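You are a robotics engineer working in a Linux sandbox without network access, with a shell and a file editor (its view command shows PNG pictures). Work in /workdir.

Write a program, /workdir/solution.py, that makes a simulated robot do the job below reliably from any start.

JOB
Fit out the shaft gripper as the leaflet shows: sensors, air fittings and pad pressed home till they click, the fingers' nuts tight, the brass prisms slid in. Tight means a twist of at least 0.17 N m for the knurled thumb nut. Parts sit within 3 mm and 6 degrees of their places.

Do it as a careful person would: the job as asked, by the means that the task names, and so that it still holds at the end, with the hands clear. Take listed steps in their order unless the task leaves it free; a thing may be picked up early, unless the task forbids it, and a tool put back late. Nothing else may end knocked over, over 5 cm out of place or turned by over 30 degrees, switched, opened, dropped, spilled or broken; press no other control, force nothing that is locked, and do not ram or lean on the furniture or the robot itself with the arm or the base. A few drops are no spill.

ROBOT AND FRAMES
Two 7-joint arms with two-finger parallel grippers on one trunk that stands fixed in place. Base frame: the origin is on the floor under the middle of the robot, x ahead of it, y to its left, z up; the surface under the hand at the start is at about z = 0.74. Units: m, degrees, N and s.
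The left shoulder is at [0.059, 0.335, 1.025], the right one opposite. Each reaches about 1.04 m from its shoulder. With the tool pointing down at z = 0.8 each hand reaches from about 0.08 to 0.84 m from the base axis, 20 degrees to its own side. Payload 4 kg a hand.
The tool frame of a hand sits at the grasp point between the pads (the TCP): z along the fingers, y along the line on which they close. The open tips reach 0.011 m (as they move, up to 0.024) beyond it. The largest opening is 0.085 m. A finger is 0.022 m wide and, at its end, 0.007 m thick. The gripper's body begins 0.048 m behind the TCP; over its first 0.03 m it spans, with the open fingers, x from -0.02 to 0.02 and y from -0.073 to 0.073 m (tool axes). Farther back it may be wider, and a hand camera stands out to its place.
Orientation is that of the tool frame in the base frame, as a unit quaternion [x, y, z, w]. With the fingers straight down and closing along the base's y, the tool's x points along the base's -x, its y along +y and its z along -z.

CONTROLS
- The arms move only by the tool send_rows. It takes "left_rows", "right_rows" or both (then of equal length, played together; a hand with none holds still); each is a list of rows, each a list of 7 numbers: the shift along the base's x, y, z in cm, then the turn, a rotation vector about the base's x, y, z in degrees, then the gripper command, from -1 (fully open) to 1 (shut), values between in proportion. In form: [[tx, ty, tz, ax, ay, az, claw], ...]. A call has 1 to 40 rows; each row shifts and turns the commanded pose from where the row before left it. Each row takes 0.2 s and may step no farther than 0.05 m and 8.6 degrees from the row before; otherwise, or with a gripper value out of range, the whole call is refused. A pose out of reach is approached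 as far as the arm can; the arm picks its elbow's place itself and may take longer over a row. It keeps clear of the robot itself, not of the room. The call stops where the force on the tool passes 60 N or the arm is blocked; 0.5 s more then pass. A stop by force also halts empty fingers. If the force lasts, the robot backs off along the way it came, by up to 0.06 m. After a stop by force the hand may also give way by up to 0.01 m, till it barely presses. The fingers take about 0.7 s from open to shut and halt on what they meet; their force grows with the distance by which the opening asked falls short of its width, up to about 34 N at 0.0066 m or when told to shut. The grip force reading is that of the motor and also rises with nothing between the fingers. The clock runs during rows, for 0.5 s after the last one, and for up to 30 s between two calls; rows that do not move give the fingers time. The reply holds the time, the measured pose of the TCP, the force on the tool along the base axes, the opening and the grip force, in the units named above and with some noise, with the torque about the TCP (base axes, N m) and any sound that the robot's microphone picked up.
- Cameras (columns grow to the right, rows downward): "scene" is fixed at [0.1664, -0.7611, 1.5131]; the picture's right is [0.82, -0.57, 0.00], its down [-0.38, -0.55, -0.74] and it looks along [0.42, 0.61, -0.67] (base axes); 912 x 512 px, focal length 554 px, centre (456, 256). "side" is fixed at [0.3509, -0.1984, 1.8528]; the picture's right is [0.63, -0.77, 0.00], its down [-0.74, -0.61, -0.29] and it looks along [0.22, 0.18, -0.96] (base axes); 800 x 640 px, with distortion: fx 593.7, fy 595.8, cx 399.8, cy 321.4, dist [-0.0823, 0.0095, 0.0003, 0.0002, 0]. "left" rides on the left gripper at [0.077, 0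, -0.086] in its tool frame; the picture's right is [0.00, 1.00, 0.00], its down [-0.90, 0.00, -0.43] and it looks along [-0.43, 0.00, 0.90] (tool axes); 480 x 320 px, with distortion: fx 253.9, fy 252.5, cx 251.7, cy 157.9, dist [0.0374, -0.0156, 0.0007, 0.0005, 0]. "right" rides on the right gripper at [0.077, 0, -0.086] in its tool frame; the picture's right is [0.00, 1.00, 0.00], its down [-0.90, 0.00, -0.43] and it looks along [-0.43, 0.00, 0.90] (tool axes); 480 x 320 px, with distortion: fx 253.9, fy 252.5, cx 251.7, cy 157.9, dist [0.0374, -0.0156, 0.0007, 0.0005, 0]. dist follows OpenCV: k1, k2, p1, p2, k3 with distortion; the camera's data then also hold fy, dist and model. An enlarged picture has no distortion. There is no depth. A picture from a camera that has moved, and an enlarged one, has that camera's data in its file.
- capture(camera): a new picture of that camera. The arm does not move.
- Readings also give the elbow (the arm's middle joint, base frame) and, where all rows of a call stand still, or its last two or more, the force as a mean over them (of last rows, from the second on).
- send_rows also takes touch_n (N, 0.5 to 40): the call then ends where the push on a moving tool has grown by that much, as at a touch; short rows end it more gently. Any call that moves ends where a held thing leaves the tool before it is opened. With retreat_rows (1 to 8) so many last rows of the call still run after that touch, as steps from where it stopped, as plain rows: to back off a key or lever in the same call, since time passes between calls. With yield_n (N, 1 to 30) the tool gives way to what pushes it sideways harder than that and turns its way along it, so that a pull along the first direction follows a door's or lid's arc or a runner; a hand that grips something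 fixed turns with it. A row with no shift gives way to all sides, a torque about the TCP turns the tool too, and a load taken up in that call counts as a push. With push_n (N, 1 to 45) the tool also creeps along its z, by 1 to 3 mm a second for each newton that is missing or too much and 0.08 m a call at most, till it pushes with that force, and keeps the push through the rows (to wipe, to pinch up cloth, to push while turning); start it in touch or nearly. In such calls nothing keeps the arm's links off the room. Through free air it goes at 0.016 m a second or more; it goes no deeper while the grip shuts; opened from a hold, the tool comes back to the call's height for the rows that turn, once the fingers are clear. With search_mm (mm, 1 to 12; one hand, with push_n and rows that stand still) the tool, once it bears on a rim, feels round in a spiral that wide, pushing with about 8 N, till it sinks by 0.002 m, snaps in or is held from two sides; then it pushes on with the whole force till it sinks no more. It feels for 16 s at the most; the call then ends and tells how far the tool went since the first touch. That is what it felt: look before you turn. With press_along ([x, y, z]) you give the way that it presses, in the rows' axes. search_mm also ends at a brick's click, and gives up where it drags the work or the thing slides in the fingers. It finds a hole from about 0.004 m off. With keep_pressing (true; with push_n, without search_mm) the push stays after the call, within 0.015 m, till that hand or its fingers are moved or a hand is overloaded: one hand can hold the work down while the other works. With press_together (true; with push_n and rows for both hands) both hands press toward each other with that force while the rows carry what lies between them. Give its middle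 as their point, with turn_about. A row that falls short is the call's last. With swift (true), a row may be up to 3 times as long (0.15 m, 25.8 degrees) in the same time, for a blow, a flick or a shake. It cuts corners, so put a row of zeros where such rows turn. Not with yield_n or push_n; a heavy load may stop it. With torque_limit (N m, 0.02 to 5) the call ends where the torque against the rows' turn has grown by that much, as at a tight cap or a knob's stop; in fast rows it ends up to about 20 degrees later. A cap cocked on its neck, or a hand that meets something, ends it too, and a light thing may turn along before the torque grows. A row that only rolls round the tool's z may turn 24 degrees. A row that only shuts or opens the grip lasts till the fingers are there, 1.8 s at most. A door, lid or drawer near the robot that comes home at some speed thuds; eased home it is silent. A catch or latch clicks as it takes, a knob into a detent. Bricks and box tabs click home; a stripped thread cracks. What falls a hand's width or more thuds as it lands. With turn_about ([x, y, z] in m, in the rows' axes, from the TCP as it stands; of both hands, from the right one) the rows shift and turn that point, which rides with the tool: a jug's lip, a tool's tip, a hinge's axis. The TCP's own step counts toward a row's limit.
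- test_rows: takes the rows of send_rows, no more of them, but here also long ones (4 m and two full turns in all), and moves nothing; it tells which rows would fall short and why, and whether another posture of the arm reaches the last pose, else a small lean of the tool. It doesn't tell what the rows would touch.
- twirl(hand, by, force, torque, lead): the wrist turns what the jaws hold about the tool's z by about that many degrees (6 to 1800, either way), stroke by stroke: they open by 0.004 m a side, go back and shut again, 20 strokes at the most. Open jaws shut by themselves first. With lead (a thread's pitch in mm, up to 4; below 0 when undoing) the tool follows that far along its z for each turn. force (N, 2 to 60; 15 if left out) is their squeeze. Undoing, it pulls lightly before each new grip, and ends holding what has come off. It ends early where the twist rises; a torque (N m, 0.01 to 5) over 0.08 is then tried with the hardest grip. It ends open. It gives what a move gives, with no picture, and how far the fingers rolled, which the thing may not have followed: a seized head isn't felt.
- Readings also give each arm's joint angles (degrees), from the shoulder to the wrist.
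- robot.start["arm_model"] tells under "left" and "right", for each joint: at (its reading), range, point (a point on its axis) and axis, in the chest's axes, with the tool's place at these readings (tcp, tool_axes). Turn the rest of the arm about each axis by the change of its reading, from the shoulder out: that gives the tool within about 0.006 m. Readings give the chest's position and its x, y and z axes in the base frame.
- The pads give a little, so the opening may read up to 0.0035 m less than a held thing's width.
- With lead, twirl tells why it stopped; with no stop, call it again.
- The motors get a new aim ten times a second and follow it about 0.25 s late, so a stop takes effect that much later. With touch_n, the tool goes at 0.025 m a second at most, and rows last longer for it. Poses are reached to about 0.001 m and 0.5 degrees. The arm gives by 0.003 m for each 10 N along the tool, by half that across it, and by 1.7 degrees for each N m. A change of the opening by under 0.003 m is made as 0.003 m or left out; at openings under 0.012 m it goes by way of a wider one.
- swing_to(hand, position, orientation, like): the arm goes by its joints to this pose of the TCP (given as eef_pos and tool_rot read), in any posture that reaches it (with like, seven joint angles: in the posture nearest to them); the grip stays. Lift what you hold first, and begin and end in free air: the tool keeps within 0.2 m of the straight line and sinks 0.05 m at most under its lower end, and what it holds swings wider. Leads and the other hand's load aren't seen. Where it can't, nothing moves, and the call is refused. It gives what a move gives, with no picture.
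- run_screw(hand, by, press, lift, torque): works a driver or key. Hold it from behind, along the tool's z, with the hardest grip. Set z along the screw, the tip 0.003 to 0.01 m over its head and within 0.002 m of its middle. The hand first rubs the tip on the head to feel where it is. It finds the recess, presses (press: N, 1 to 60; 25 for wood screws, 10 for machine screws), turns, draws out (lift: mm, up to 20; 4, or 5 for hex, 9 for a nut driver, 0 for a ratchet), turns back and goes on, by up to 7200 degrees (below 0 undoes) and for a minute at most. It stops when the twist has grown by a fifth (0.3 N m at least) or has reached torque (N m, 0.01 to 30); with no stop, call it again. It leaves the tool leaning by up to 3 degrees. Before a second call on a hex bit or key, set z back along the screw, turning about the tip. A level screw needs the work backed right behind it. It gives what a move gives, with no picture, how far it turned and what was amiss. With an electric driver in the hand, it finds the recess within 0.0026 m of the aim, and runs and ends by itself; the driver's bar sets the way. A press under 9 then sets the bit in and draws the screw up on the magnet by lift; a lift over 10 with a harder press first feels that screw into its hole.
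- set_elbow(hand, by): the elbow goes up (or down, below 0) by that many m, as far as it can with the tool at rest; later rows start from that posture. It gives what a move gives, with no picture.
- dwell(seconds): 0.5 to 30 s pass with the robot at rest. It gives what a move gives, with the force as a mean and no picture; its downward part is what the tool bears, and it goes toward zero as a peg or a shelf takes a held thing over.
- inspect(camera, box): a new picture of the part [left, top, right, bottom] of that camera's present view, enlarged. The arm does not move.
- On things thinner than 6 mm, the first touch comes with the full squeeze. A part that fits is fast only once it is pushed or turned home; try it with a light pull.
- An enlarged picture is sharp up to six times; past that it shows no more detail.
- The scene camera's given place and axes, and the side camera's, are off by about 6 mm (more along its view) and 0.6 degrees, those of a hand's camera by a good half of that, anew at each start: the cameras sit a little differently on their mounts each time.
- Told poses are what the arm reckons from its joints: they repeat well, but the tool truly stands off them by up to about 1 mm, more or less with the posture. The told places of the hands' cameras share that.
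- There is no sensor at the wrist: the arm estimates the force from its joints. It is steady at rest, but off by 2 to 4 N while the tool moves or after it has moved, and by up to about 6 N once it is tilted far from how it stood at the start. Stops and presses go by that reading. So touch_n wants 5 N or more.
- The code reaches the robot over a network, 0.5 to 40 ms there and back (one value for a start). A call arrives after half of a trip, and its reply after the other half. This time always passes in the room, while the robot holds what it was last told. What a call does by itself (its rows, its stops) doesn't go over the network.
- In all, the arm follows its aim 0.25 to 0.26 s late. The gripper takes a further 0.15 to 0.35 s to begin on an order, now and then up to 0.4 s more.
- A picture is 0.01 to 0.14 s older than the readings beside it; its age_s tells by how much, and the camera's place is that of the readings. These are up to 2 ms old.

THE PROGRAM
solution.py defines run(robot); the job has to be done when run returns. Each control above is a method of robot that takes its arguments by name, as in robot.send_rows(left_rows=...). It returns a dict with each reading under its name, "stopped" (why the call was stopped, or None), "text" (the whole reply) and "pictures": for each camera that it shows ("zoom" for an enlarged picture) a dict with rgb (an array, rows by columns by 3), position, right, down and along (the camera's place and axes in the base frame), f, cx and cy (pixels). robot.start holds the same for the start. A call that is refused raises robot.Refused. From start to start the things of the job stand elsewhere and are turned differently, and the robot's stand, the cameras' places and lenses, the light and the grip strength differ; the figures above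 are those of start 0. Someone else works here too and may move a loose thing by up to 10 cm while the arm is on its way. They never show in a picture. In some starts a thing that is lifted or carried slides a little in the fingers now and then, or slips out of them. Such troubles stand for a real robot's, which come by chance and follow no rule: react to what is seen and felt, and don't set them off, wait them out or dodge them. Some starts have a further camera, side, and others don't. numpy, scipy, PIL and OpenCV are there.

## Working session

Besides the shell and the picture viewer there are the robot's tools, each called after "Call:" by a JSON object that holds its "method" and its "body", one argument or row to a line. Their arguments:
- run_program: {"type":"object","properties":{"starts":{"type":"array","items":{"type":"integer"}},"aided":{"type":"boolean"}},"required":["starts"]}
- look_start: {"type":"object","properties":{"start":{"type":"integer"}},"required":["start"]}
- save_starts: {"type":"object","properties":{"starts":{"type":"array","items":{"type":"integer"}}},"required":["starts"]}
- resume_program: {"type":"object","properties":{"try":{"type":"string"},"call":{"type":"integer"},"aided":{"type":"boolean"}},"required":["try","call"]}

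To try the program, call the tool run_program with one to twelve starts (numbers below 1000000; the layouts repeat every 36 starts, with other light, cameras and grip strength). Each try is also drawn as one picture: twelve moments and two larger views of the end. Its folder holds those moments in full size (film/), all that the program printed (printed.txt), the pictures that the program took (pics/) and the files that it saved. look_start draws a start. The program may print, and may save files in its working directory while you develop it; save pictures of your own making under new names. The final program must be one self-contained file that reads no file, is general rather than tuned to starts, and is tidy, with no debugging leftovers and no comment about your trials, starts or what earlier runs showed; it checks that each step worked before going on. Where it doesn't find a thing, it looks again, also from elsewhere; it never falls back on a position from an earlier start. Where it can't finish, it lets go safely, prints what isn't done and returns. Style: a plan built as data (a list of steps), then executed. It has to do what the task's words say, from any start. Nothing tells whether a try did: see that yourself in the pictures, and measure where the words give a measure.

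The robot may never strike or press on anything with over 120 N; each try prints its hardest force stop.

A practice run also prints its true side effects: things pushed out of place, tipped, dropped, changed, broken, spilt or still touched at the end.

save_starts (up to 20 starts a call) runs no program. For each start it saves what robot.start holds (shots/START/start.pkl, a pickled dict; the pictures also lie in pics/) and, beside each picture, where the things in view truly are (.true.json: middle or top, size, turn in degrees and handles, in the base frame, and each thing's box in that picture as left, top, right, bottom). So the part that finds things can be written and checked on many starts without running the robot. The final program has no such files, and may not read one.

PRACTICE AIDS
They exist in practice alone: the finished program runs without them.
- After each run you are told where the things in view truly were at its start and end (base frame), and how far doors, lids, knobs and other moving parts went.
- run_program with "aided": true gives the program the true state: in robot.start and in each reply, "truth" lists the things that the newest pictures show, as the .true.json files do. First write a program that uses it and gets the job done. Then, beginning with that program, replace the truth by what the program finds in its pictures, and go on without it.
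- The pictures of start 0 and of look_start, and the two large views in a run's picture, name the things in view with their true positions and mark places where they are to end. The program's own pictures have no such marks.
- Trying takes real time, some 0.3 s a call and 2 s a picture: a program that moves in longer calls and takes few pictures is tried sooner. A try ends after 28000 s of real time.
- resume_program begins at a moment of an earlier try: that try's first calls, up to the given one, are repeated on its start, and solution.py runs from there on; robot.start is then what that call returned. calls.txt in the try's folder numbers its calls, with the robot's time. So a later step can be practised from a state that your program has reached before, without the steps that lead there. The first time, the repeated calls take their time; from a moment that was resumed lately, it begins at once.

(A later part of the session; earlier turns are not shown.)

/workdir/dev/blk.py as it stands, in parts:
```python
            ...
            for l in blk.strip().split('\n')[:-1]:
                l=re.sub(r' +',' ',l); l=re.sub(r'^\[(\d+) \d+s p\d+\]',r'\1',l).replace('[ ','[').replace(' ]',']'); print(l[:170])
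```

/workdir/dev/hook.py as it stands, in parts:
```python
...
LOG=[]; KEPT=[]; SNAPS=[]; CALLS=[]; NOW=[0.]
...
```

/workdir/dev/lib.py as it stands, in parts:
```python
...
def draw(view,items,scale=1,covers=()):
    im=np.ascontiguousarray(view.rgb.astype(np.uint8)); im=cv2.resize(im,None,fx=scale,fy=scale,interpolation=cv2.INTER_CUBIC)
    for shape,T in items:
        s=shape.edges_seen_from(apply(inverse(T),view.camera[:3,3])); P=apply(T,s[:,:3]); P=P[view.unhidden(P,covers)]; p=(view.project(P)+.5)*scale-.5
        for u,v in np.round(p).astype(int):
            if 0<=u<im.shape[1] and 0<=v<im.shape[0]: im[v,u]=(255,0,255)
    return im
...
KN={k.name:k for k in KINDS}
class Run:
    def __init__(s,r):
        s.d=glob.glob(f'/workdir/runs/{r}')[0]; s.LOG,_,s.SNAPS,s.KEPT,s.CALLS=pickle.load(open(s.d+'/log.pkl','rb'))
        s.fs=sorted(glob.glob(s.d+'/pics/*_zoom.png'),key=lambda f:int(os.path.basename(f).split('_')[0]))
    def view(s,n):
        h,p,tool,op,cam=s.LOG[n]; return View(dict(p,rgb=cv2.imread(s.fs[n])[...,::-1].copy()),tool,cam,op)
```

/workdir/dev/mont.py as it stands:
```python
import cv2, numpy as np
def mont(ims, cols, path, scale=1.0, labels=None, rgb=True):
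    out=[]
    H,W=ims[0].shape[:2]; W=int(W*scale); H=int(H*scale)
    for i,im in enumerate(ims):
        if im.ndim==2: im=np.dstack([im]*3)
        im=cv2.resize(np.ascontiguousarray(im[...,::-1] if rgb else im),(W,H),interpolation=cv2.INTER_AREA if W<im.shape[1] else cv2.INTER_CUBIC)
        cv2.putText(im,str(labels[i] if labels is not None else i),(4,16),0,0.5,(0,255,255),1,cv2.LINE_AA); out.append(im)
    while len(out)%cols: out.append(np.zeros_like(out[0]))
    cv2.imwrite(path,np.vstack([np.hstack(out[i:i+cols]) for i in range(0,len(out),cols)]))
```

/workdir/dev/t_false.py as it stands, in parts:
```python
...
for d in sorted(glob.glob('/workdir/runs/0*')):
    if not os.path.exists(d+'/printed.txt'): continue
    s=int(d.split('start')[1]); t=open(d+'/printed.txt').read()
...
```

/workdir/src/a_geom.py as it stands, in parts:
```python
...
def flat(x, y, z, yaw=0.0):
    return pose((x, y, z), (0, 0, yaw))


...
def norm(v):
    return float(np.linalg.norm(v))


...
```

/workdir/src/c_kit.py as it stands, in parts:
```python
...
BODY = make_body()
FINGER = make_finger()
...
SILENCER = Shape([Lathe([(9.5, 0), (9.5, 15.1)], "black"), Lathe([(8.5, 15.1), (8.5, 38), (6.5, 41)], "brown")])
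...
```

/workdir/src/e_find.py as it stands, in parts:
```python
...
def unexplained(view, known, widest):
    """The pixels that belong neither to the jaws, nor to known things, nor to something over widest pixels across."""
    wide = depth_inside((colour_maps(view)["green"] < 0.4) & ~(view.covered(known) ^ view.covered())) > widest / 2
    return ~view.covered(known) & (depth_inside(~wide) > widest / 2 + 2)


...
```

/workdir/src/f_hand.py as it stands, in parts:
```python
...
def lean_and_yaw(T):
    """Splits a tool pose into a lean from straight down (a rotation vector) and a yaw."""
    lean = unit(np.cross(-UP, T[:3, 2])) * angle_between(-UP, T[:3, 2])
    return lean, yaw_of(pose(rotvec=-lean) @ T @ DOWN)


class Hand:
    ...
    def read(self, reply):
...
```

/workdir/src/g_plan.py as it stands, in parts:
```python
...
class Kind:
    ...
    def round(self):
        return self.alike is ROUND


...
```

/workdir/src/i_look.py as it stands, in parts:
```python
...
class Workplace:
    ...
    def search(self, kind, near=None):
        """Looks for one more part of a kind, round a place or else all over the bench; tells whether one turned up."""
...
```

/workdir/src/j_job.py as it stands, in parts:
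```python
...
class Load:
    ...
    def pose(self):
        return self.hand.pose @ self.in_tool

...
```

Call:
{"method": "run_program", "body": {
  "starts": [1,3,9,12],
  "aided": true
}}

```text
start 1: the program ran to its end; ended at 1116 s after 746 calls; force stops 0; side effects: none; picture: runs/014_start1/film.png
truly, at the start (base frame, m): gripper finger middle [0.493, 0.36, 0.776], turned -77.0 degrees; prism insert middle [0.437, -0.278, 0.758], turned 20.0 degrees; gripper finger middle [0.606, 0.349, 0.776], turned -155.0 degrees; prism insert middle [0.532, -0.3, 0.758], turned -18.0 degrees; gripper finger middle [0.469, 0.181, 0.776], turned -116.0 degrees; prism insert middle [0.541, -0.064, 0.758], turned 53.0 degrees; gripper finger middle [0.701, 0.525, 0.776], turned 102.0 degrees; prism insert middle [0.615, -0.034, 0.758], turned 90.0 degrees; knurled thumb nut middle [0.742, 0.453, 0.752], turned 162.0 degrees; knurled thumb nut middle [0.557, 0.472, 0.752], turned 29.0 degrees; knurled thumb nut middle [0.678, 0.426, 0.752], turned 40.0 degrees; knurled thumb nut middle [0.576, 0.413, 0.752], turned 125.0 degrees; proximity sensor middle [0.685, -0.091, 0.775], turned -81.0 degrees; throttle valve middle [0.537, -0.151, 0.758], turned -35.0 degrees; air silencer middle [0.35, -0.001, 0.76], turned 53.0 degrees; proximity sensor middle [0.693, -0.147, 0.775], turned -81.0 degrees
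truly, at the end (base frame, m): gripper finger middle [0.595, 0.191, 0.836], turned -90.0 degrees; prism insert middle [0.667, 0.09, 0.854], turned 90.0 degrees; gripper finger middle [0.595, 0.049, 0.836], turned 89.0 degrees; prism insert middle [0.595, 0.149, 0.854], turned -90.0 degrees; gripper finger middle [0.667, 0.191, 0.836], turned -89.0 degrees; prism insert middle [0.668, 0.149, 0.854], turned -89.0 degrees; gripper finger middle [0.667, 0.049, 0.836], turned 90.0 degrees; prism insert middle [0.596, 0.09, 0.854], turned 90.0 degrees; knurled thumb nut middle [0.667, 0.027, 0.824], turned 29.0 degrees; knurled thumb nut middle [0.667, 0.213, 0.825], turned -6.0 degrees; knurled thumb nut middle [0.678, 0.426, 0.752], turned 40.0 degrees; knurled thumb nut middle [0.576, 0.413, 0.752], turned 125.0 degrees; proximity sensor middle [0.631, 0.182, 0.823], turned -60.0 degrees; throttle valve middle [0.549, 0.145, 0.788], turned -5.0 degrees; air silencer middle [0.549, 0.195, 0.791], turned 98.0 degrees; proximity sensor middle [0.631, 0.058, 0.823], turned -75.0 degrees

start 3: the program ran to its end; ended at 1288 s after 845 calls; force stops 0; side effects: none; picture: runs/014_start3/film.png
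truly, at the start (base frame, m): gripper finger middle [0.478, 0.214, 0.776], turned 135.0 degrees; prism insert middle [0.517, -0.057, 0.758], turned -152.0 degrees; gripper finger middle [0.855, 0.352, 0.776], turned -74.0 degrees; prism insert middle [0.535, -0.308, 0.758], turned 158.0 degrees; gripper finger middle [0.658, 0.326, 0.776], turned -95.0 degrees; prism insert middle [0.521, 0.019, 0.758], turned 144.0 degrees; gripper finger middle [0.764, 0.604, 0.776], turned -14.0 degrees; prism insert middle [0.83, -0.304, 0.758], turned -38.0 degrees; knurled thumb nut middle [0.704, 0.433, 0.752], turned 83.0 degrees; knurled thumb nut middle [0.67, 0.532, 0.752], turned -12.0 degrees; knurled thumb nut middle [0.938, 0.403, 0.752], turned 174.0 degrees; knurled thumb nut middle [0.779, 0.305, 0.752], turned -176.0 degrees; proximity sensor middle [0.733, -0.111, 0.775], turned -112.0 degrees; throttle valve middle [0.57, 0.257, 0.758], turned -21.0 degrees; air silencer middle [0.718, -0.041, 0.76], turned -65.0 degrees; proximity sensor middle [0.713, -0.163, 0.775], turned -112.0 degrees
truly, at the end (base frame, m): gripper finger middle [0.767, 0.049, 0.836], turned 90.0 degrees; prism insert middle [0.767, 0.15, 0.854], turned -90.0 degrees; gripper finger middle [0.695, 0.191, 0.836], turned -90.0 degrees; prism insert middle [0.695, 0.149, 0.854], turned -90.0 degrees; gripper finger middle [0.767, 0.191, 0.836], turned -90.0 degrees; prism insert middle [0.768, 0.091, 0.854], turned 90.0 degrees; gripper finger middle [0.695, 0.049, 0.836], turned 90.0 degrees; prism insert middle [0.695, 0.091, 0.854], turned 90.0 degrees; knurled thumb nut middle [0.767, 0.028, 0.824], turned 43.0 degrees; knurled thumb nut middle [0.67, 0.532, 0.752], turned -12.0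 degrees; knurled thumb nut middle [0.938, 0.403, 0.752], turned 174.0 degrees; knurled thumb nut middle [0.767, 0.214, 0.824], turned 114.0 degrees; proximity sensor middle [0.731, 0.183, 0.823], turned -92.0 degrees; throttle valve middle [0.649, 0.145, 0.788], turned -22.0 degrees; air silencer middle [0.649, 0.195, 0.791], turned -35.0 degrees; proximity sensor middle [0.731, 0.059, 0.823], turned -90.0 degrees

start 9: the program ran to its end; ended at 1737 s after 1172 calls; force stops 0; side effects: none; picture: runs/014_start9/film.png
truly, at the start (base frame, m): gripper finger middle [0.707, 0.363, 0.776], turned -147.0 degrees; prism insert middle [0.725, -0.039, 0.758], turned 11.0 degrees; gripper finger middle [0.453, 0.34, 0.776], turned -133.0 degrees; prism insert middle [0.589, -0.305, 0.758], turned 146.0 degrees; gripper finger middle [0.428, 0.034, 0.776], turned 48.0 degrees; prism insert middle [0.563, -0.208, 0.758], turned -5.0 degrees; gripper finger middle [0.529, 0.233, 0.776], turned -77.0 degrees; prism insert middle [0.755, -0.345, 0.758], turned 76.0 degrees; knurled thumb nut middle [0.63, -0.194, 0.752], turned 143.0 degrees; knurled thumb nut middle [0.761, 0.191, 0.752], turned 157.0 degrees; knurled thumb nut middle [0.727, 0.112, 0.752], turned -123.0 degrees; knurled thumb nut middle [0.685, 0.172, 0.752], turned -66.0 degrees; proximity sensor middle [0.688, -0.283, 0.775], turned -89.0 degrees; throttle valve middle [0.407, -0.099, 0.758], turned -119.0 degrees; air silencer middle [0.755, -0.128, 0.76], turned -136.0 degrees; proximity sensor middle [0.688, -0.339, 0.775], turned -89.0 degrees
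truly, at the end (base frame, m): gripper finger middle [0.595, -0.101, 0.836], turned 90.0 degrees; prism insert middle [0.725, -0.039, 0.758], turned 11.0 degrees; gripper finger middle [0.595, 0.041, 0.836], turned -91.0 degrees; prism insert middle [0.667, -0.001, 0.854], turned -91.0 degrees; gripper finger middle [0.667, -0.101, 0.836], turned 90.0 degrees; prism insert middle [0.667, -0.059, 0.854], turned 90.0 degrees; gripper finger middle [0.667, 0.041, 0.836], turned -91.0 degrees; prism insert middle [0.594, -0.001, 0.854], turned -91.0 degrees; knurled thumb nut middle [0.667, -0.123, 0.824], turned 132.0 degrees; knurled thumb nut middle [0.761, 0.191, 0.752], turned 157.0 degrees; knurled thumb nut middle [0.727, 0.112, 0.752], turned -123.0 degrees; knurled thumb nut middle [0.667, 0.063, 0.83], turned 175.0 degrees; proximity sensor middle [0.631, -0.092, 0.823], turned -60.0 degrees; throttle valve middle [0.549, -0.055, 0.788], turned -89.0 degrees; air silencer middle [0.549, -0.105, 0.791], turned -151.0 degrees; proximity sensor middle [0.631, 0.032, 0.823], turned -60.0 degrees

start 12: the program ran to its end; ended at 1073 s after 744 calls; force stops 0; side effects: none; picture: runs/014_start12/film.png
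truly, at the start (base frame, m): gripper finger middle [0.428, 0.032, 0.776], turned -179.0 degrees; prism insert middle [0.523, -0.201, 0.758], turned -159.0 degrees; gripper finger middle [0.581, 0.519, 0.776], turned 103.0 degrees; prism insert middle [0.397, -0.119, 0.758], turned -35.0 degrees; gripper finger middle [0.527, 0.261, 0.776], turned -122.0 degrees; prism insert middle [0.546, -0.138, 0.758], turned 6.0 degrees; gripper finger middle [0.855, 0.324, 0.776], turned -138.0 degrees; prism insert middle [0.474, -0.273, 0.758], turned 31.0 degrees; knurled thumb nut middle [0.768, 0.148, 0.752], turned -28.0 degrees; knurled thumb nut middle [0.452, 0.11, 0.752], turned -53.0 degrees; knurled thumb nut middle [0.673, 0.417, 0.752], turned -180.0 degrees; knurled thumb nut middle [0.373, 0.277, 0.752], turned 90.0 degrees; proximity sensor middle [0.639, -0.191, 0.775], turned -77.0 degrees; throttle valve middle [0.64, -0.109, 0.758], turned 166.0 degrees; air silencer middle [0.76, -0.316, 0.76], turned 165.0 degrees; proximity sensor middle [0.651, -0.245, 0.775], turned -77.0 degrees
truly, at the end (base frame, m): gripper finger middle [0.595, 0.141, 0.836], turned -90.0 degrees; prism insert middle [0.667, 0.041, 0.854], turned 90.0 degrees; gripper finger middle [0.667, -0.001, 0.836], turned 90.0 degrees; prism insert middle [0.667, 0.1, 0.854], turned -90.0 degrees; gripper finger middle [0.667, 0.141, 0.836], turned -90.0 degrees; prism insert middle [0.595, 0.099, 0.854], turned -90.0 degrees; gripper finger middle [0.595, -0.001, 0.836], turned 90.0 degrees; prism insert middle [0.596, 0.041, 0.854], turned 89.0 degrees; knurled thumb nut middle [0.768, 0.148, 0.752], turned -28.0 degrees; knurled thumb nut middle [0.667, 0.163, 0.824], turned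 -138.0 degrees; knurled thumb nut middle [0.673, 0.417, 0.752], turned -180.0 degrees; knurled thumb nut middle [0.667, -0.023, 0.824], turned 96.0 degrees; proximity sensor middle [0.631, 0.132, 0.823], turned -45.0 degrees; throttle valve middle [0.549, 0.045, 0.788], turned -179.0 degrees; air silencer middle [0.549, -0.005, 0.791], turned 166.0 degrees; proximity sensor middle [0.631, 0.008, 0.823], turned -60.0 degrees
```

```bash
cd /workdir; cat > dev/lg.py <<'E'
import re,sys,glob
# lg.py run pattern [from_call to_call]: compact log lines
r,pat=sys.argv[1:3]; lo,hi=(int(sys.argv[3]),int(sys.argv[4])) if len(sys.argv)>3 else (0,10**9)
for d in sorted(glob.glob(f'/workdir/runs/{r}')):
    print('==',d.split('/')[-1])
    for l in open(d+'/printed.txt'):
        m=re.match(r'\[(\d+) ',l)
        if m and not lo<=int(m[1])<=hi or not l.strip() or l.startswith(('truly','start ')): continue
        if re.search(pat,l) or not m and hi>10**8:
            l=re.sub(r' +',' ',l.rstrip()); l=re.sub(r'^\[(\d+) \d+s p\d+\]',r'\1',l).replace('[ ','[').replace(' ]',']'); l=re.sub(r'(?<![\d])0\.(?=\d)','.',l); l=re.sub(r'\.(?=[ \]])','',l); print(l[:190])
E
python dev/lg.py '014*' 'TROUBLE|FAILED|FOUND|GIVE|thud|crack|pushed|down'; python dev/lg.py 014_start1 'turn|more|stroke' | head -42
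```

```text
== 014_start1
83 FOUND [('finger', 4), ('prism', 4), ('pad', 1), ('throttle valve', 2), ('silencer', 2), ('thumb nut', 4), ('sensor', 2)]
643 TROUBLE the prism slipped out of the jaws
727 down [.1 -.3 -.1 0 0 0]
== 014_start12
85 FOUND [('finger', 5), ('prism', 4), ('pad', 1), ('throttle valve', 2), ('silencer', 2), ('thumb nut', 4), ('sensor', 2)]
253 TROUBLE the silencer is no longer where it was
== 014_start3
81 FOUND [('finger', 4), ('prism', 4), ('pad', 1), ('throttle valve', 2), ('silencer', 2), ('thumb nut', 4), ('sensor', 2)]
355 down [-.2 -.5 -.1 -.1 .1 -.1]
776 TROUBLE the prism is no longer where it was
825 down [.5 .6 .4 .1 -.2 .1]
== 014_start9
89 FOUND [('finger', 5), ('prism', 4), ('pad', 1), ('throttle valve', 2), ('silencer', 2), ('thumb nut', 4), ('sensor', 2)]
682 TROUBLE no prism is to be seen that a hand can take
734 TROUBLE no prism is to be seen that a hand can take
790 TROUBLE no prism is to be seen that a hand can take
843 TROUBLE no prism is to be seen that a hand can take
896 TROUBLE no prism is to be seen that a hand can take
952 TROUBLE no prism is to be seen that a hand can take
1007 TROUBLE no prism is to be seen that a hand can take
1063 TROUBLE no prism is to be seen that a hand can take
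1117 TROUBLE no prism is to be seen that a hand can take
1172 TROUBLE no prism is to be seen that a hand can take
1172 FAILED slide a prism into the front right finger
== 014_start1
367 stroke left 7 0
371 turn 90 .0243 [0 -.1 5.3] [-.3 .4 .4] [-1 1.6 3.6] -.03 -.01
375 turn 179 .0243 [-.2 -.1 5.2] [-.7 -.7 1.3] [-1.6 .7 3.2] -.05 .02
379 turn 269 .025 [0 0 4.9] [-3.5 -1.8 1.1] [-2.1 -1.7 1.3] -.11 -.2
383 turn 360 .0243 [.2 .2 5.4] [-.6 .7 -.4] [-2.9 .4 2.6] .05 .03
387 turn 449 .0243 [-.2 -.2 4.7] [-.9 -.8 .9] [-3.4 -.2 1.4] -.1 -.1
391 turn 539 .0243 [.6 .7 4.1] [-1.8 .6 .7] [-2.2 -.1 4.2] -.02 .03
395 turn 629 .0243 [.3 0 3.9] [-1.6 .9 1.2] [-1.4 .7 4.2] .15 -.12
399 turn 720 .0243 [.1 .1 4] [-.9 -.5 .7] [-2 .8 2.6] .04 -.03
403 turn 810 .0243 [-.8 -.6 3.9] [-2.1 .6 .5] [-2.1 -3.1 5.1] .03 .01
407 turn 900 .0243 [.1 .1 1.6] [-1.9 -.5 1] [-4.3 -2.9 1.9] -.11 .0
411 turn 990 .0243 [-.3 -.2 3.3] [-1.2 1.3 1.3] [-2 .7 3.8] .04 -.05
415 turn 1079 .0243 [.2 .2 1] [-2.6 -1.9 .4] [-1 .7 .2] -.07 -.12
419 turn 1169 .0243 [-.1 -.3 3.7] [-1.1 .6 .3] [-1.5 0 5.2] -.09 .03
423 turn 1259 .0243 [.2 -.1 -1.2] [-.8 0 -.2] [.5 -1.8 -5.4] -.02 -.18
427 turn 1349 .0243 [.1 .2 3.5] [-1.9 -1.1 .5] [-3.2 .2 4.6] .1 .08
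431 turn 1438 .0243 [.3 .2 -.7] [-.5 -.4 .1] [-.5 .8 .7] -.08 -.1
435 turn 1528 .0243 [.6 .6 1.7] [-3 .9 1.5] [-3.8 -.3 3.2] -.13 -.01
439 turn 1617 .0243 [.1 .2 1.3] [-2.1 -1.8 1] [-2.5 .1 4.3] -.12 -.03
443 turn 1708 .0243 [-.1 .2 1.1] [.2 .8 0] [-1.3 -.3 3.3] .07 .05
447 turn 1725 .0243 [0 .1 1.8] [-1.6 -.9 .4] [.1 -2 -.1] -.09 .06
472 stroke left 7 0
476 turn 91 .0243 [.3 .1 5.5] [1.1 .7 .3] [1.4 1.5 .4] -.02 .01
480 turn 181 .0243 [0 0 4.8] [-.3 .2 -.7] [1.5 .2 1.1] -.02 .11
484 turn 271 .0243 [.2 .2 5.4] [-.1 -1.2 .3] [1.2 .7 3.4] .06 -.08
488 turn 361 .0243 [.2 0 5] [2.1 0 1.4] [.7 2.2 2.6] .01 -.05
492 turn 451 .0243 [.7 .4 5.5] [-1.5 .9 -.7] [.1 1.3 4.4] -.05 .05
496 turn 541 .0243 [.4 .1 4.7] [.6 1.7 1.3] [-1.9 4 2.9] .02 -.07
500 turn 630 .0243 [0 -.1 2.1] [1.8 2.1 .5] [2.7 -.5 0] .07 .01
504 turn 721 .0243 [.2 .2 4] [-1.5 -.1 .2] [-.8 -.2 4] -.01 .02
508 turn 811 .0243 [.2 .1 4.3] [-.9 -.3 .1] [1.7 1.1 3.2] .1 .03
512 turn 902 .0243 [.5 .3 1.2] [0 1.4 1.5] [3.2 .5 -.1] .13 -.04
516 turn 992 .025 [.2 .3 3.2] [-1 1 1.1] [.7 1.1 3.6] -.18 .07
520 turn 1082 .0243 [-.2 -.2 1.3] [-.1 .6 .2] [2.4 -.4 0] -.04 -.08
524 turn 1172 .0243 [.5 .5 2.8] [-1.3 .1 -.2] [-3.9 2.6 2.8] -.13 -.07
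528 turn 1262 .0243 [0 -.3 .5] [1.4 -1.3 -1.2] [2.4 -1.6 .9] -.04 .05
532 turn 1352 .0243 [.1 .2 2] [-.5 1.2 .6] [-1.9 1.3 4] .1 .03
536 turn 1442 .025 [.3 .1 1.6] [-1.1 .2 .9] [1.4 1.4 1.3] -.02 .04
540 turn 1533 .025 [-.2 -.2 1.7] [-1.3 -1.5 .9] [0 -2.2 .6] .04 .04
544 turn 1622 .025 [0 -.2 1.7] [.4 -.6 0] [-1.9 0 3.3] -.01 .24
548 turn 1713 .025 [.2 .3 1.7] [-1.2 -.7 0] [.3 -1 3.3] .04 .13
```

```bash
cd /workdir && python dev/lg.py 014_start1 '.' 446 456; python dev/lg.py 014_start1 '.' 549 580 | cut -c1-120| awk '!/name/ || ++n<2' ; grep -m1 "'name'" runs/014_start1/printed.txt | cut -c1-900; for s in 3 9 12; do python dev/lg.py 014_start$s 'turn|more|stroke|STOPPED' | awk '/ turn /{last=$0;next}{if(last)print last; last=""; print}' | cut -c1-110; done
```

```text
== 014_start1
447 STOPPED stopped in row 4 (left hand): the torque grew by the amount asked; the commanded pose is now the measured one
447 turn 1725 .0243 [0 .1 1.8] [-1.6 -.9 .4] [.1 -2 -.1] -.09 .06
448 body 145 .69 [.3 -.1 .1]
451 check 146 .63 [.3 -.1 1.1 .2 -.6 0]
451 STEP screw a thumb nut onto the back right stud
451 take left cost 2 lean 0 0 0 [.743 .455 .752] seat
453 pre 147 .68 [-.1 -.8 0 0 0 0]
== 014_start1
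552 turn 1803 .025 [-.2 -.2 -1.2] [1.2 1 -.7] [1.3 1 -.5] .08 .12
556 turn 1893 .025 [.3 .3 .4] [-.6 -.2 0] [3 -1 1.1] .06 .03
560 turn 1984 .025 [.1 .2 .3] [-2.6 -.6 -.7] [-1.9 .7 2.8] .1 .05
564 turn 2074 .025 [.3 -.2 .6] [-.5 .9 -.2] [-1.4 -.7 2.3] .0 .09
568 turn 2163 .025 [0 -.1 .5] [-2.8 -1.3 -.2] [-2.1 -.9 2.8] -.01 -.13
572 STOPPED stopped in row 5 (left hand): the torque grew by the amount asked; the commanded pose is now the measured on
572 turn 2189 .0243 [.4 -.9 -2.7] [0 .2 0] [0 -2 -1.5] .08 -.14
573 body 155 .63 [.3 -.1 -.1]
574 more [-.1 .5 -.1 -.1 -.1 -3.9] -.14 .24
575 body 156 .68 [.2 -.1 .1]
575 [{'name': 'knurled thumb nut', 'centre': [.667, .027, .824], 'size': [.025, .025, .024], 'yaw': 32.0, 'tilt': 0, 'fo
576 more [-.1 -.1 -.4 -.1 .1 -5.2] .24 .15
577 body 157 .71 [-.2 0 0]
578 more [-.1 .2 -.3 0 0 -5.1] .15 .19
579 body 158 .69 [-.1 .2 0]
580 more [0 0 -.1 0 .2 -4.9] .19 .17
[575 906s p157] [{'name': 'knurled thumb nut', 'centre': [0.667, 0.027, 0.824], 'size': [0.025, 0.025, 0.024], 'yaw': 32.0, 'tilt': 0, 'foot_top_z': [0.812, 0.836]}, {'name': 'knurled thumb nut', 'centre': [0.667, 0.213, 0.825], 'size': [0.025, 0.025, 0.024], 'yaw': -6.0, 'tilt': 0, 'foot_top_z': [0.813, 0.837]}]
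== 014_start3
394 stroke left 5 10
538 turn 2157 .0248 [0 -.6 -.2] [-1 -2.7 1.4] [-4.6 -2.8 3] .18 .32
542 STOPPED stopped in row 8 (left hand): the torque grew by the amount asked; the commanded pose is now the m
542 turn 2208 .0248 [-.6 .5 -1] [-2.6 -1.1 .4] [-1.7 -.9 2.4] .16 .15
568 stroke right 5 25
712 turn 2163 .0248 [-.1 -.2 .1] [-1.5 .1 1.6] [-.2 -1.4 4.2] -.03 -.02
716 STOPPED stopped in row 4 (right hand): the torque grew by the amount asked; the commanded pose is now the 
716 turn 2180 .0248 [3.8 -5.5 -.3] [-1.8 .5 .7] [.3 -.2 .4] -.16 -.21
718 more [-.3 .3 -.1 0 -.2 -4.3] -.21 .03
720 more [-1.1 .5 .1 .1 .1 -5.1] .03 .11
722 more [.1 1 0 0 -.1 -5.1] .11 .05
724 more [-.8 .3 -.2 0 -.1 -5] .05 .11
726 more [-.4 .7 0 0 0 -4.8] .11 .22
728 more [-.4 .6 -.1 -.1 .1 -5] .22 .16
730 more [-.2 .7 .1 .1 .1 -5] .16 .04
732 more [-.2 .7 0 .1 -.1 -5] .04 -.03
== 014_start9
373 stroke left 7 0
377 STOPPED stopped in row 7 (left hand): the torque grew by the amount asked; the commanded pose is now the m
377 turn 43 .0249 [0 -.6 6.3] [1.3 1.1 -.6] [1.5 1.4 -.1] -.06 .01
403 stroke right 7 0
499 turn 2160 .0249 [.5 .1 .4] [-.3 2.5 -.5] [-3.1 1.3 5.4] -.08 -.01
503 STOPPED stopped in row 3 (right hand): the torque grew by the amount asked; the commanded pose is now the 
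503 turn 2167 .0249 [-.2 .2 -2.2] [.9 1.6 -.3] [-.4 1.3 .1] -.21 -.11
505 more [0 0 0 .1 .1 -4.7] -.11 .12
507 more [.1 0 0 -.1 -.1 -5.2] .12 .03
509 more [-.2 .3 -.1 .1 .1 -4.9] .03 .21
511 more [.6 -.7 .1 0 0 -4.9] .21 .22
513 more [-.1 .4 0 .2 -.1 -5.2] .22 .19
515 more [.1 -.2 0 0 .2 -4.8] .19 .23
517 more [-.5 .6 -.1 0 -.2 -4.9] .23 .18
519 more [.1 -.3 0 0 .2 -5] .18 .23
== 014_start12
378 stroke left 7 0
474 turn 2161 .0248 [-.1 -.1 .5] [2.1 -.7 -.6] [-1.6 -.3 5.7] -.06 .02
478 STOPPED stopped in row 10 (left hand): the torque grew by the amount asked; the commanded pose is now the 
478 turn 2225 .0248 [0 .6 -3.6] [-1.6 -2.1 .1] [-1.8 -.5 .1] .04 -.12
502 stroke right 7 0
598 turn 2160 .0244 [.1 -.2 -.5] [-1.6 1.1 1.6] [-2.4 .4 4.2] -.12 .03
602 STOPPED stopped in row 4 (right hand): the torque grew by the amount asked; the commanded pose is now the 
602 turn 2181 .0248 [.1 .2 .3] [-2 .5 .8] [-2.5 .4 .2] -.13 -.16
604 more [.1 -.2 0 0 .2 -4.3] -.16 .24
606 more [-.1 .3 0 .1 -.1 -4.8] .24 .15
608 more [.1 -.2 0 -.1 .1 -5.2] .15 .17
610 more [0 .4 -.1 .1 .1 -5] .17 -.02
612 more [0 .1 -.1 0 -.2 -4.9] -.02 .12
614 more [.1 0 0 .1 .1 -5.2] .12 .18
616 more [0 -.4 0 .1 -.1 -4.7] .18 .18
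618 more [-.1 -.2 -.2 -.1 .2 -5.3] .18 .11
```

```bash
cd /workdir/dev && cat > t_nut.py <<'E'
from lib import *
for s in (1,3,9,12):
    C=pickle.load(open(f'/workdir/runs/014_start{s}/log.pkl','rb'))[4]
    stops=[n for n,(f,k,r) in enumerate(C) if 'torque grew' in (r.get('stopped') or '')]
    n0=stops[-1]; h='left' if 'left_rows' in C[n0][1] else 'right'; out=[]
    for f,k,r in C[n0:n0+22]:
        if f=='send_rows':
            T=pose(r[h+'_eef_pos']); T[:3,:3]=Rotation.from_quat(r[h+'_tool_rot']).as_matrix(); last=r
        elif 'truth' in r:
            t=min([x for x in r['truth'] if 'nut' in x['name']],key=lambda x:norm(x['centre']-T[:3,3]))
            out.append((round(lean_and_yaw(T)[1]),round(t['yaw']),last[h+'_ft_torque'][2]))
    print(s,h,C[n0][2][h+'_gripper_force'],out)
    tq=[r[h+'_ft_torque'][2] for f,k,r in C[n0-90:n0] if 'torque_limit' in k]; print('   free strokes: mean %.2f sd %.2f'%(np.mean(tq),np.std(tq)))
print(C[n0][2]); print({x['name'] for x in r.get('truth',[])},[x for x in C[n0+1][2]['truth'] if len(x)>6][:2])
E
python t_nut.py; tail -c 1500 ../runs/014_start12/printed.txt | tr -s ' ' | tail -5; sed -n '602,604p' ../runs/014_start12/calls.txt | cut -c1-300
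```

```text
1 left 33.0 [(109, 32, -0.14), (105, 32, 0.24), (100, 31, 0.15), (95, 31, 0.19), (90, 31, 0.17), (85, 30, 0.16), (80, 30, 0.26), (75, 30, 0.18), (70, 29, 0.03), (70, 29, -0.07)]
   free strokes: mean 0.02 sd 0.08
3 right 37.9 [(-122, 51, -0.21), (-126, 47, 0.03), (-131, 45, 0.11), (-136, 45, 0.05), (-141, 45, 0.11), (-146, 45, 0.22), (-151, 44, 0.16), (-156, 43, 0.04), (-161, 43, -0.03), (-161, 43, -0.16)]
   free strokes: mean -0.17 sd 0.10
9 right 43.9 [(-53, 152, -0.11), (-57, 148, 0.12), (-62, 143, 0.03), (-67, 142, 0.21), (-72, 141, 0.22), (-77, 138, 0.19), (-82, 135, 0.23), (-87, 132, 0.18), (-92, 132, 0.23), (-93, 132, -0.03)]
   free strokes: mean -0.02 sd 0.06
12 right 32.3 [(-66, 105, -0.16), (-71, 102, 0.24), (-75, 99, 0.15), (-81, 98, 0.17), (-86, 98, -0.02), (-91, 98, 0.12), (-96, 97, 0.18), (-101, 97, 0.18), (-106, 96, 0.11), (-106, 96, 0.08)]
   free strokes: mean 0.00 sd 0.05
{'stopped': 'stopped in row 4 (right hand): the torque grew by the amount asked; the commanded pose is now the measured one', 'time_s': 907.9, 'left_eef_pos': [0.4393, 0.5199, 1.0703], 'left_tool_rot': [0.866, -0.5, -0.002, -0.001], 'left_wrist_force': [-1.2, -1.7, -1.2], 'left_ft_torque': [0.29, -0.09, -0.03], 'left_opening': 0.0304, 'left_gripper_force': 0.1, 'left_joint angles': [-29.8, 15.9, -4.4, 83.4, 1.4, 80.8, 85.4], 'left_elbow': [0.1571, 0.3921, 1.43], 'right_eef_pos': [0.6669, -0.0228, 0.8481], 'right_tool_rot': [0.547, 0.837, 0.0, 0.001], 'right_wrist_force': [-2.5, 0.4, 0.2], 'right_ft_torque': [-0.16, -0.31, -0.16], 'right_opening': 0.0248, 'right_gripper_force': 32.3, 'right_joint angles': [22.4, 63.2, -15.5, 38.9, 14.2, 79.1, 81.4], 'right_elbow': [0.409, -0.1932, 1.2159], "right joints allow a turn about the tool's z of": [270.0, -100.0], 'chest position':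 [0.0001, 0.0, 1.025], 'chest axes': [[1.0, 0.0, 0.0], [0.0, 1.0, 0.0], [0.0, 0.0, 1.0]], 'stopped in row 4 (right hand)': 'the torque grew by the amount asked; the commanded pose is now the measured one', 'truth': [{'name': 'gripper finger', 'centre': [0.595, 0.141, 0.836], 'size': [0.078, 0.03, 0.072], 'yaw': -90.0, 'tilt': 0, 'foot_top_z': [0.8, 0.872]}, {'name': 'prism insert', 'centre': [0.523, -0.201, 0.758], 'size': [0.025, 0.03, 0.036], 'yaw': -159.0, 'tilt': 0, 'foot_top_z': [0.74, 0.776]}, {'name': 'gripper finger', 'centre': [0.667, -0.001, 0.836], 'size': [0.078, 0.03, 0.072], 'yaw': 90.0, 'tilt': 0, 'foot_top_z': [0.8, 0.872]}, {'name': 'prism insert', 'centre': [0.397, -0.119, 0.758], 'size': [0.025, 0.03, 0.036], 'yaw': -35.0, 'tilt': 0, 'foot_top_z': [0.74, 0.776]}, {'name': 'gripper finger', 'centre': [0.667, 0.141, 0.836], 'size': [0.078, 0.03, 0.072], 'yaw': -90.0, 'tilt': 0, 'foot_top_z': [0.8, 0.872]}, {'name': 'prism insert', 'centre': [0.546, -0.138, 0.758], 'size': [0.025, 0.03, 0.036], 'yaw': 6.0, 'tilt': 0, 'foot_top_z': [0.74, 0.776]}, {'name': 'gripper finger', 'centre': [0.595, -0.001, 0.836], 'size': [0.078, 0.03, 0.072], 'yaw': 90.0, 'tilt': 0, 'foot_top_z': [0.8, 0.872]}, {'name': 'prism insert', 'centre': [0.474, -0.273, 0.758], 'size': [0.025, 0.03, 0.036], 'yaw': 31.0, 'tilt': 0, 'foot_top_z': [0.74, 0.776]}, {'name': 'knurled thumb nut', 'centre': [0.768, 0.148, 0.752], 'size': [0.025, 0.025, 0.024], 'yaw': -28.0, 'tilt': 0, 'foot_top_z': [0.74, 0.764]}, {'name': 'knurled thumb nut', 'centre': [0.667, 0.163, 0.824], 'size': [0.025, 0.025, 0.024], 'yaw': -138.0, 'tilt': 0, 'foot_top_z': [0.812, 0.836]}, {'name': 'knurled thumb nut', 'centre': [0.673, 0.417, 0.752], 'size': [0.025, 0.025, 0.024], 'yaw': -180.0, 'tilt': 0, 'foot_top_z': [0.74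, 0.764]}, {'name': 'knurled thumb nut', 'centre': [0.667, -0.023, 0.824], 'size': [0.025, 0.025, 0.024], 'yaw': 105.0, 'tilt': 0, 'foot_top_z': [0.812, 0.836]}, {'name': 'proximity sensor', 'centre': [0.631, 0.132, 0.823], 'size': [0.012, 0.012, 0.054], 'yaw': -45.0, 'tilt': 0, 'foot_top_z': [0.796, 0.85]}, {'name': 'throttle valve', 'centre': [0.549, 0.045, 0.788], 'size': [0.019, 0.019, 0.036], 'yaw': -179.0, 'tilt': 0, 'foot_top_z': [0.77, 0.806]}, {'name': 'air silencer', 'centre': [0.549, -0.005, 0.791], 'size': [0.019, 0.019, 0.041], 'yaw': 166.0, 'tilt': 0, 'foot_top_z': [0.77, 0.811]}, {'name': 'proximity sensor', 'centre': [0.631, 0.008, 0.823], 'size': [0.012, 0.012, 0.054], 'yaw': -60.0, 'tilt': 0, 'foot_top_z': [0.796, 0.85]}]}
{'air silencer', 'knurled thumb nut', 'gripper finger', 'proximity sensor', 'prism insert', 'throttle valve'} []
 
602 907.9 s send_rows
603 907.9 s inspect
604 909.7 s send_rows
```

```bash
cd /workdir && python dev/lg.py 014_start12 'take|pre|brown' 250 262; python dev/lg.py 014_start3 'take|pre|brass' 772 790;  python dev/lg.py 014_start1 'take|pre|brass|STOPP|HEARD' 636 660; python dev/lg.py 014_start1 'take|pre |watch|down|at ' 715 750; for s in 9 12; do grep " metal " runs/014_start$s/printed.txt | awk '$NF>0.5' | cut -c1-70; done; grep -c "   " runs/014_start1/printed.txt
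```

```text
== 014_start12
251 STEP press a silencer onto the outer right nipple
251 take right cost 1 lean 0 0 0 [.764 -.319 .76] seat
253 pre 104 .16 [1 2 -.4 0 0 0]
258 brown 106 [.759 -.316 .76] 0 .89
258 take right cost 1 lean 0 0 0 [.759 -.316 .76] seat
260 pre 107 .81 [-.4 -.2 -.1 0 0 -.1]
== 014_start3
773 take right cost 25 lean 0 0 0 [.535 -.309 .758] [.462 -.134 .74]
776 pre 177 .0 [0 0 0 0 0 0]
781 brass 179 [.535 -.245 .758] 0 .8
781 take left cost 17 lean 5 5 0 [.535 -.245 .758] seat
784 pre 180 .92 [-.7 .4 .3 0 0 0]
== 014_start1
636 take left cost 11 lean 0 0 0 [.616 -.034 .758] seat
638 pre 178 .91 [-.6 .2 .2 0 0 -.1]
643 STOPPED stopped in row 5 (left hand): the held thing left the tool; the commanded pose is now the measured one
648 brass 181 [.608 -.019 .758] 0 .9
648 take left cost 17 lean 5 5 0 [.437 -.278 .758] seat
650 pre 182 .91 [-.2 -.3 1.1 0 0 -.1]
== 014_start1
716 take left cost 33 lean 0 0 2 [.608 -.019 .758] [.514 -.086 .74]
719 pre 199 .91 [.4 -.5 .1 0 0 -.1]
723 watch 200 .91 [0 -.3 .1] .91 .0301
725 watch 201 .91 [-.2 .1 -.3] .91 .0301
727 down [.1 -.3 -.1 0 0 0]
729 take left cost 10 lean 0 0 0 [.514 -.086 .758] seat
731 pre 202 .9 [0 -.3 -.1 0 0 .2]
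735 watch 203 .9 [.3 -.2 .1] .9 .0301
737 watch 204 .85 [0 -.2 .4] .85 .0301
740 watch 206 .85 [0 0 .1] .85 .0301
743 at [.8 -.1 .3 -.1 -.6 -.1] [-1.6 .4 .6]
[21 28s p9]    metal 8 [0.427 0.034 0.776] 0 0.9
[22 28s p10]    metal 9 [0.529 0.232 0.776] 0 0.85
[23 28s p11]    metal 10 [0.844 0.124 0.776] 0 0.59
[24 28s p12]    metal 11 [0.453 0.34  0.776] 0 0.77
[26 28s p14]    metal 13 [0.707 0.362 0.776] 0 0.84
[56 58s p35]    metal 34 [0.82  0.01  0.776] 0 0.67
[88 78s p64]    metal 63 [ 0.928 -0.579  0.776] 0 0.59
[18 25s p7]    metal 6 [0.428 0.032 0.776] 0 0.85
[19 25s p8]    metal 7 [0.528 0.262 0.776] 0 0.86
[20 25s p9]    metal 8 [0.583 0.522 0.776] 0 0.81
[36 32s p24]    metal 23 [0.856 0.324 0.776] 0 0.8
[59 58s p39]    metal 38 [0.865 0.018 0.776] 0 0.66
120
```

```bash
cd /workdir/dev && grep " brown " ../runs/014_start12/printed.txt | awk '$NF>0.5' | cut -c1-70; rm -f ../v/a.png; python - <<'E'
from lib import *
import re
ims=[];lab=[]
for r,n,k in ((9,34,'finger'),(12,38,'finger')):
    R=Run(f'014_start{r}'); T=min([(s,i,T) for i,(kk,T,s) in enumerate(R.SNAPS[0]['loose']) if kk==k])[2]
    ims.append(draw(R.view(n),[(FINGER,T)])); lab.append(n)
    m=max(i for i in range(n) if R.LOG[i][1]['f']<260); v=R.view(m); st=R.SNAPS[0]
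    known=[(BODY,st['body'])]+[(KN[kk].shape,T) for kk,T,s in st['loose'] if s>.68]
    u=unexplained(v,known,56); ims.append((v.rgb*np.where(u,1,.35)[...,None]).astype(np.uint8)); lab.append(m)
t=open(R.d+'/printed.txt').read(); n=int(re.search(r'brown (\d+) \[ ?0.764',t)[1])
ims.append(draw(R.view(n),[(SILENCER,flat(.764,-.319,.74))])); lab.append(n)
ims.append(draw(R.view(104),[(SILENCER,flat(.764,-.319,.74))])); lab.append(104)
mont(ims,3,'../v/a.png',.85,lab)
E
```

```text
[63 58s p43]    brown 42 [ 0.764 -0.319  0.76 ] 0 0.85
[64 58s p44]    brown 43 [ 0.588 -0.342  0.76 ] 0 0.86
[258 274s p107]    brown 106 [ 0.759 -0.316  0.76 ] 0 0.89
```

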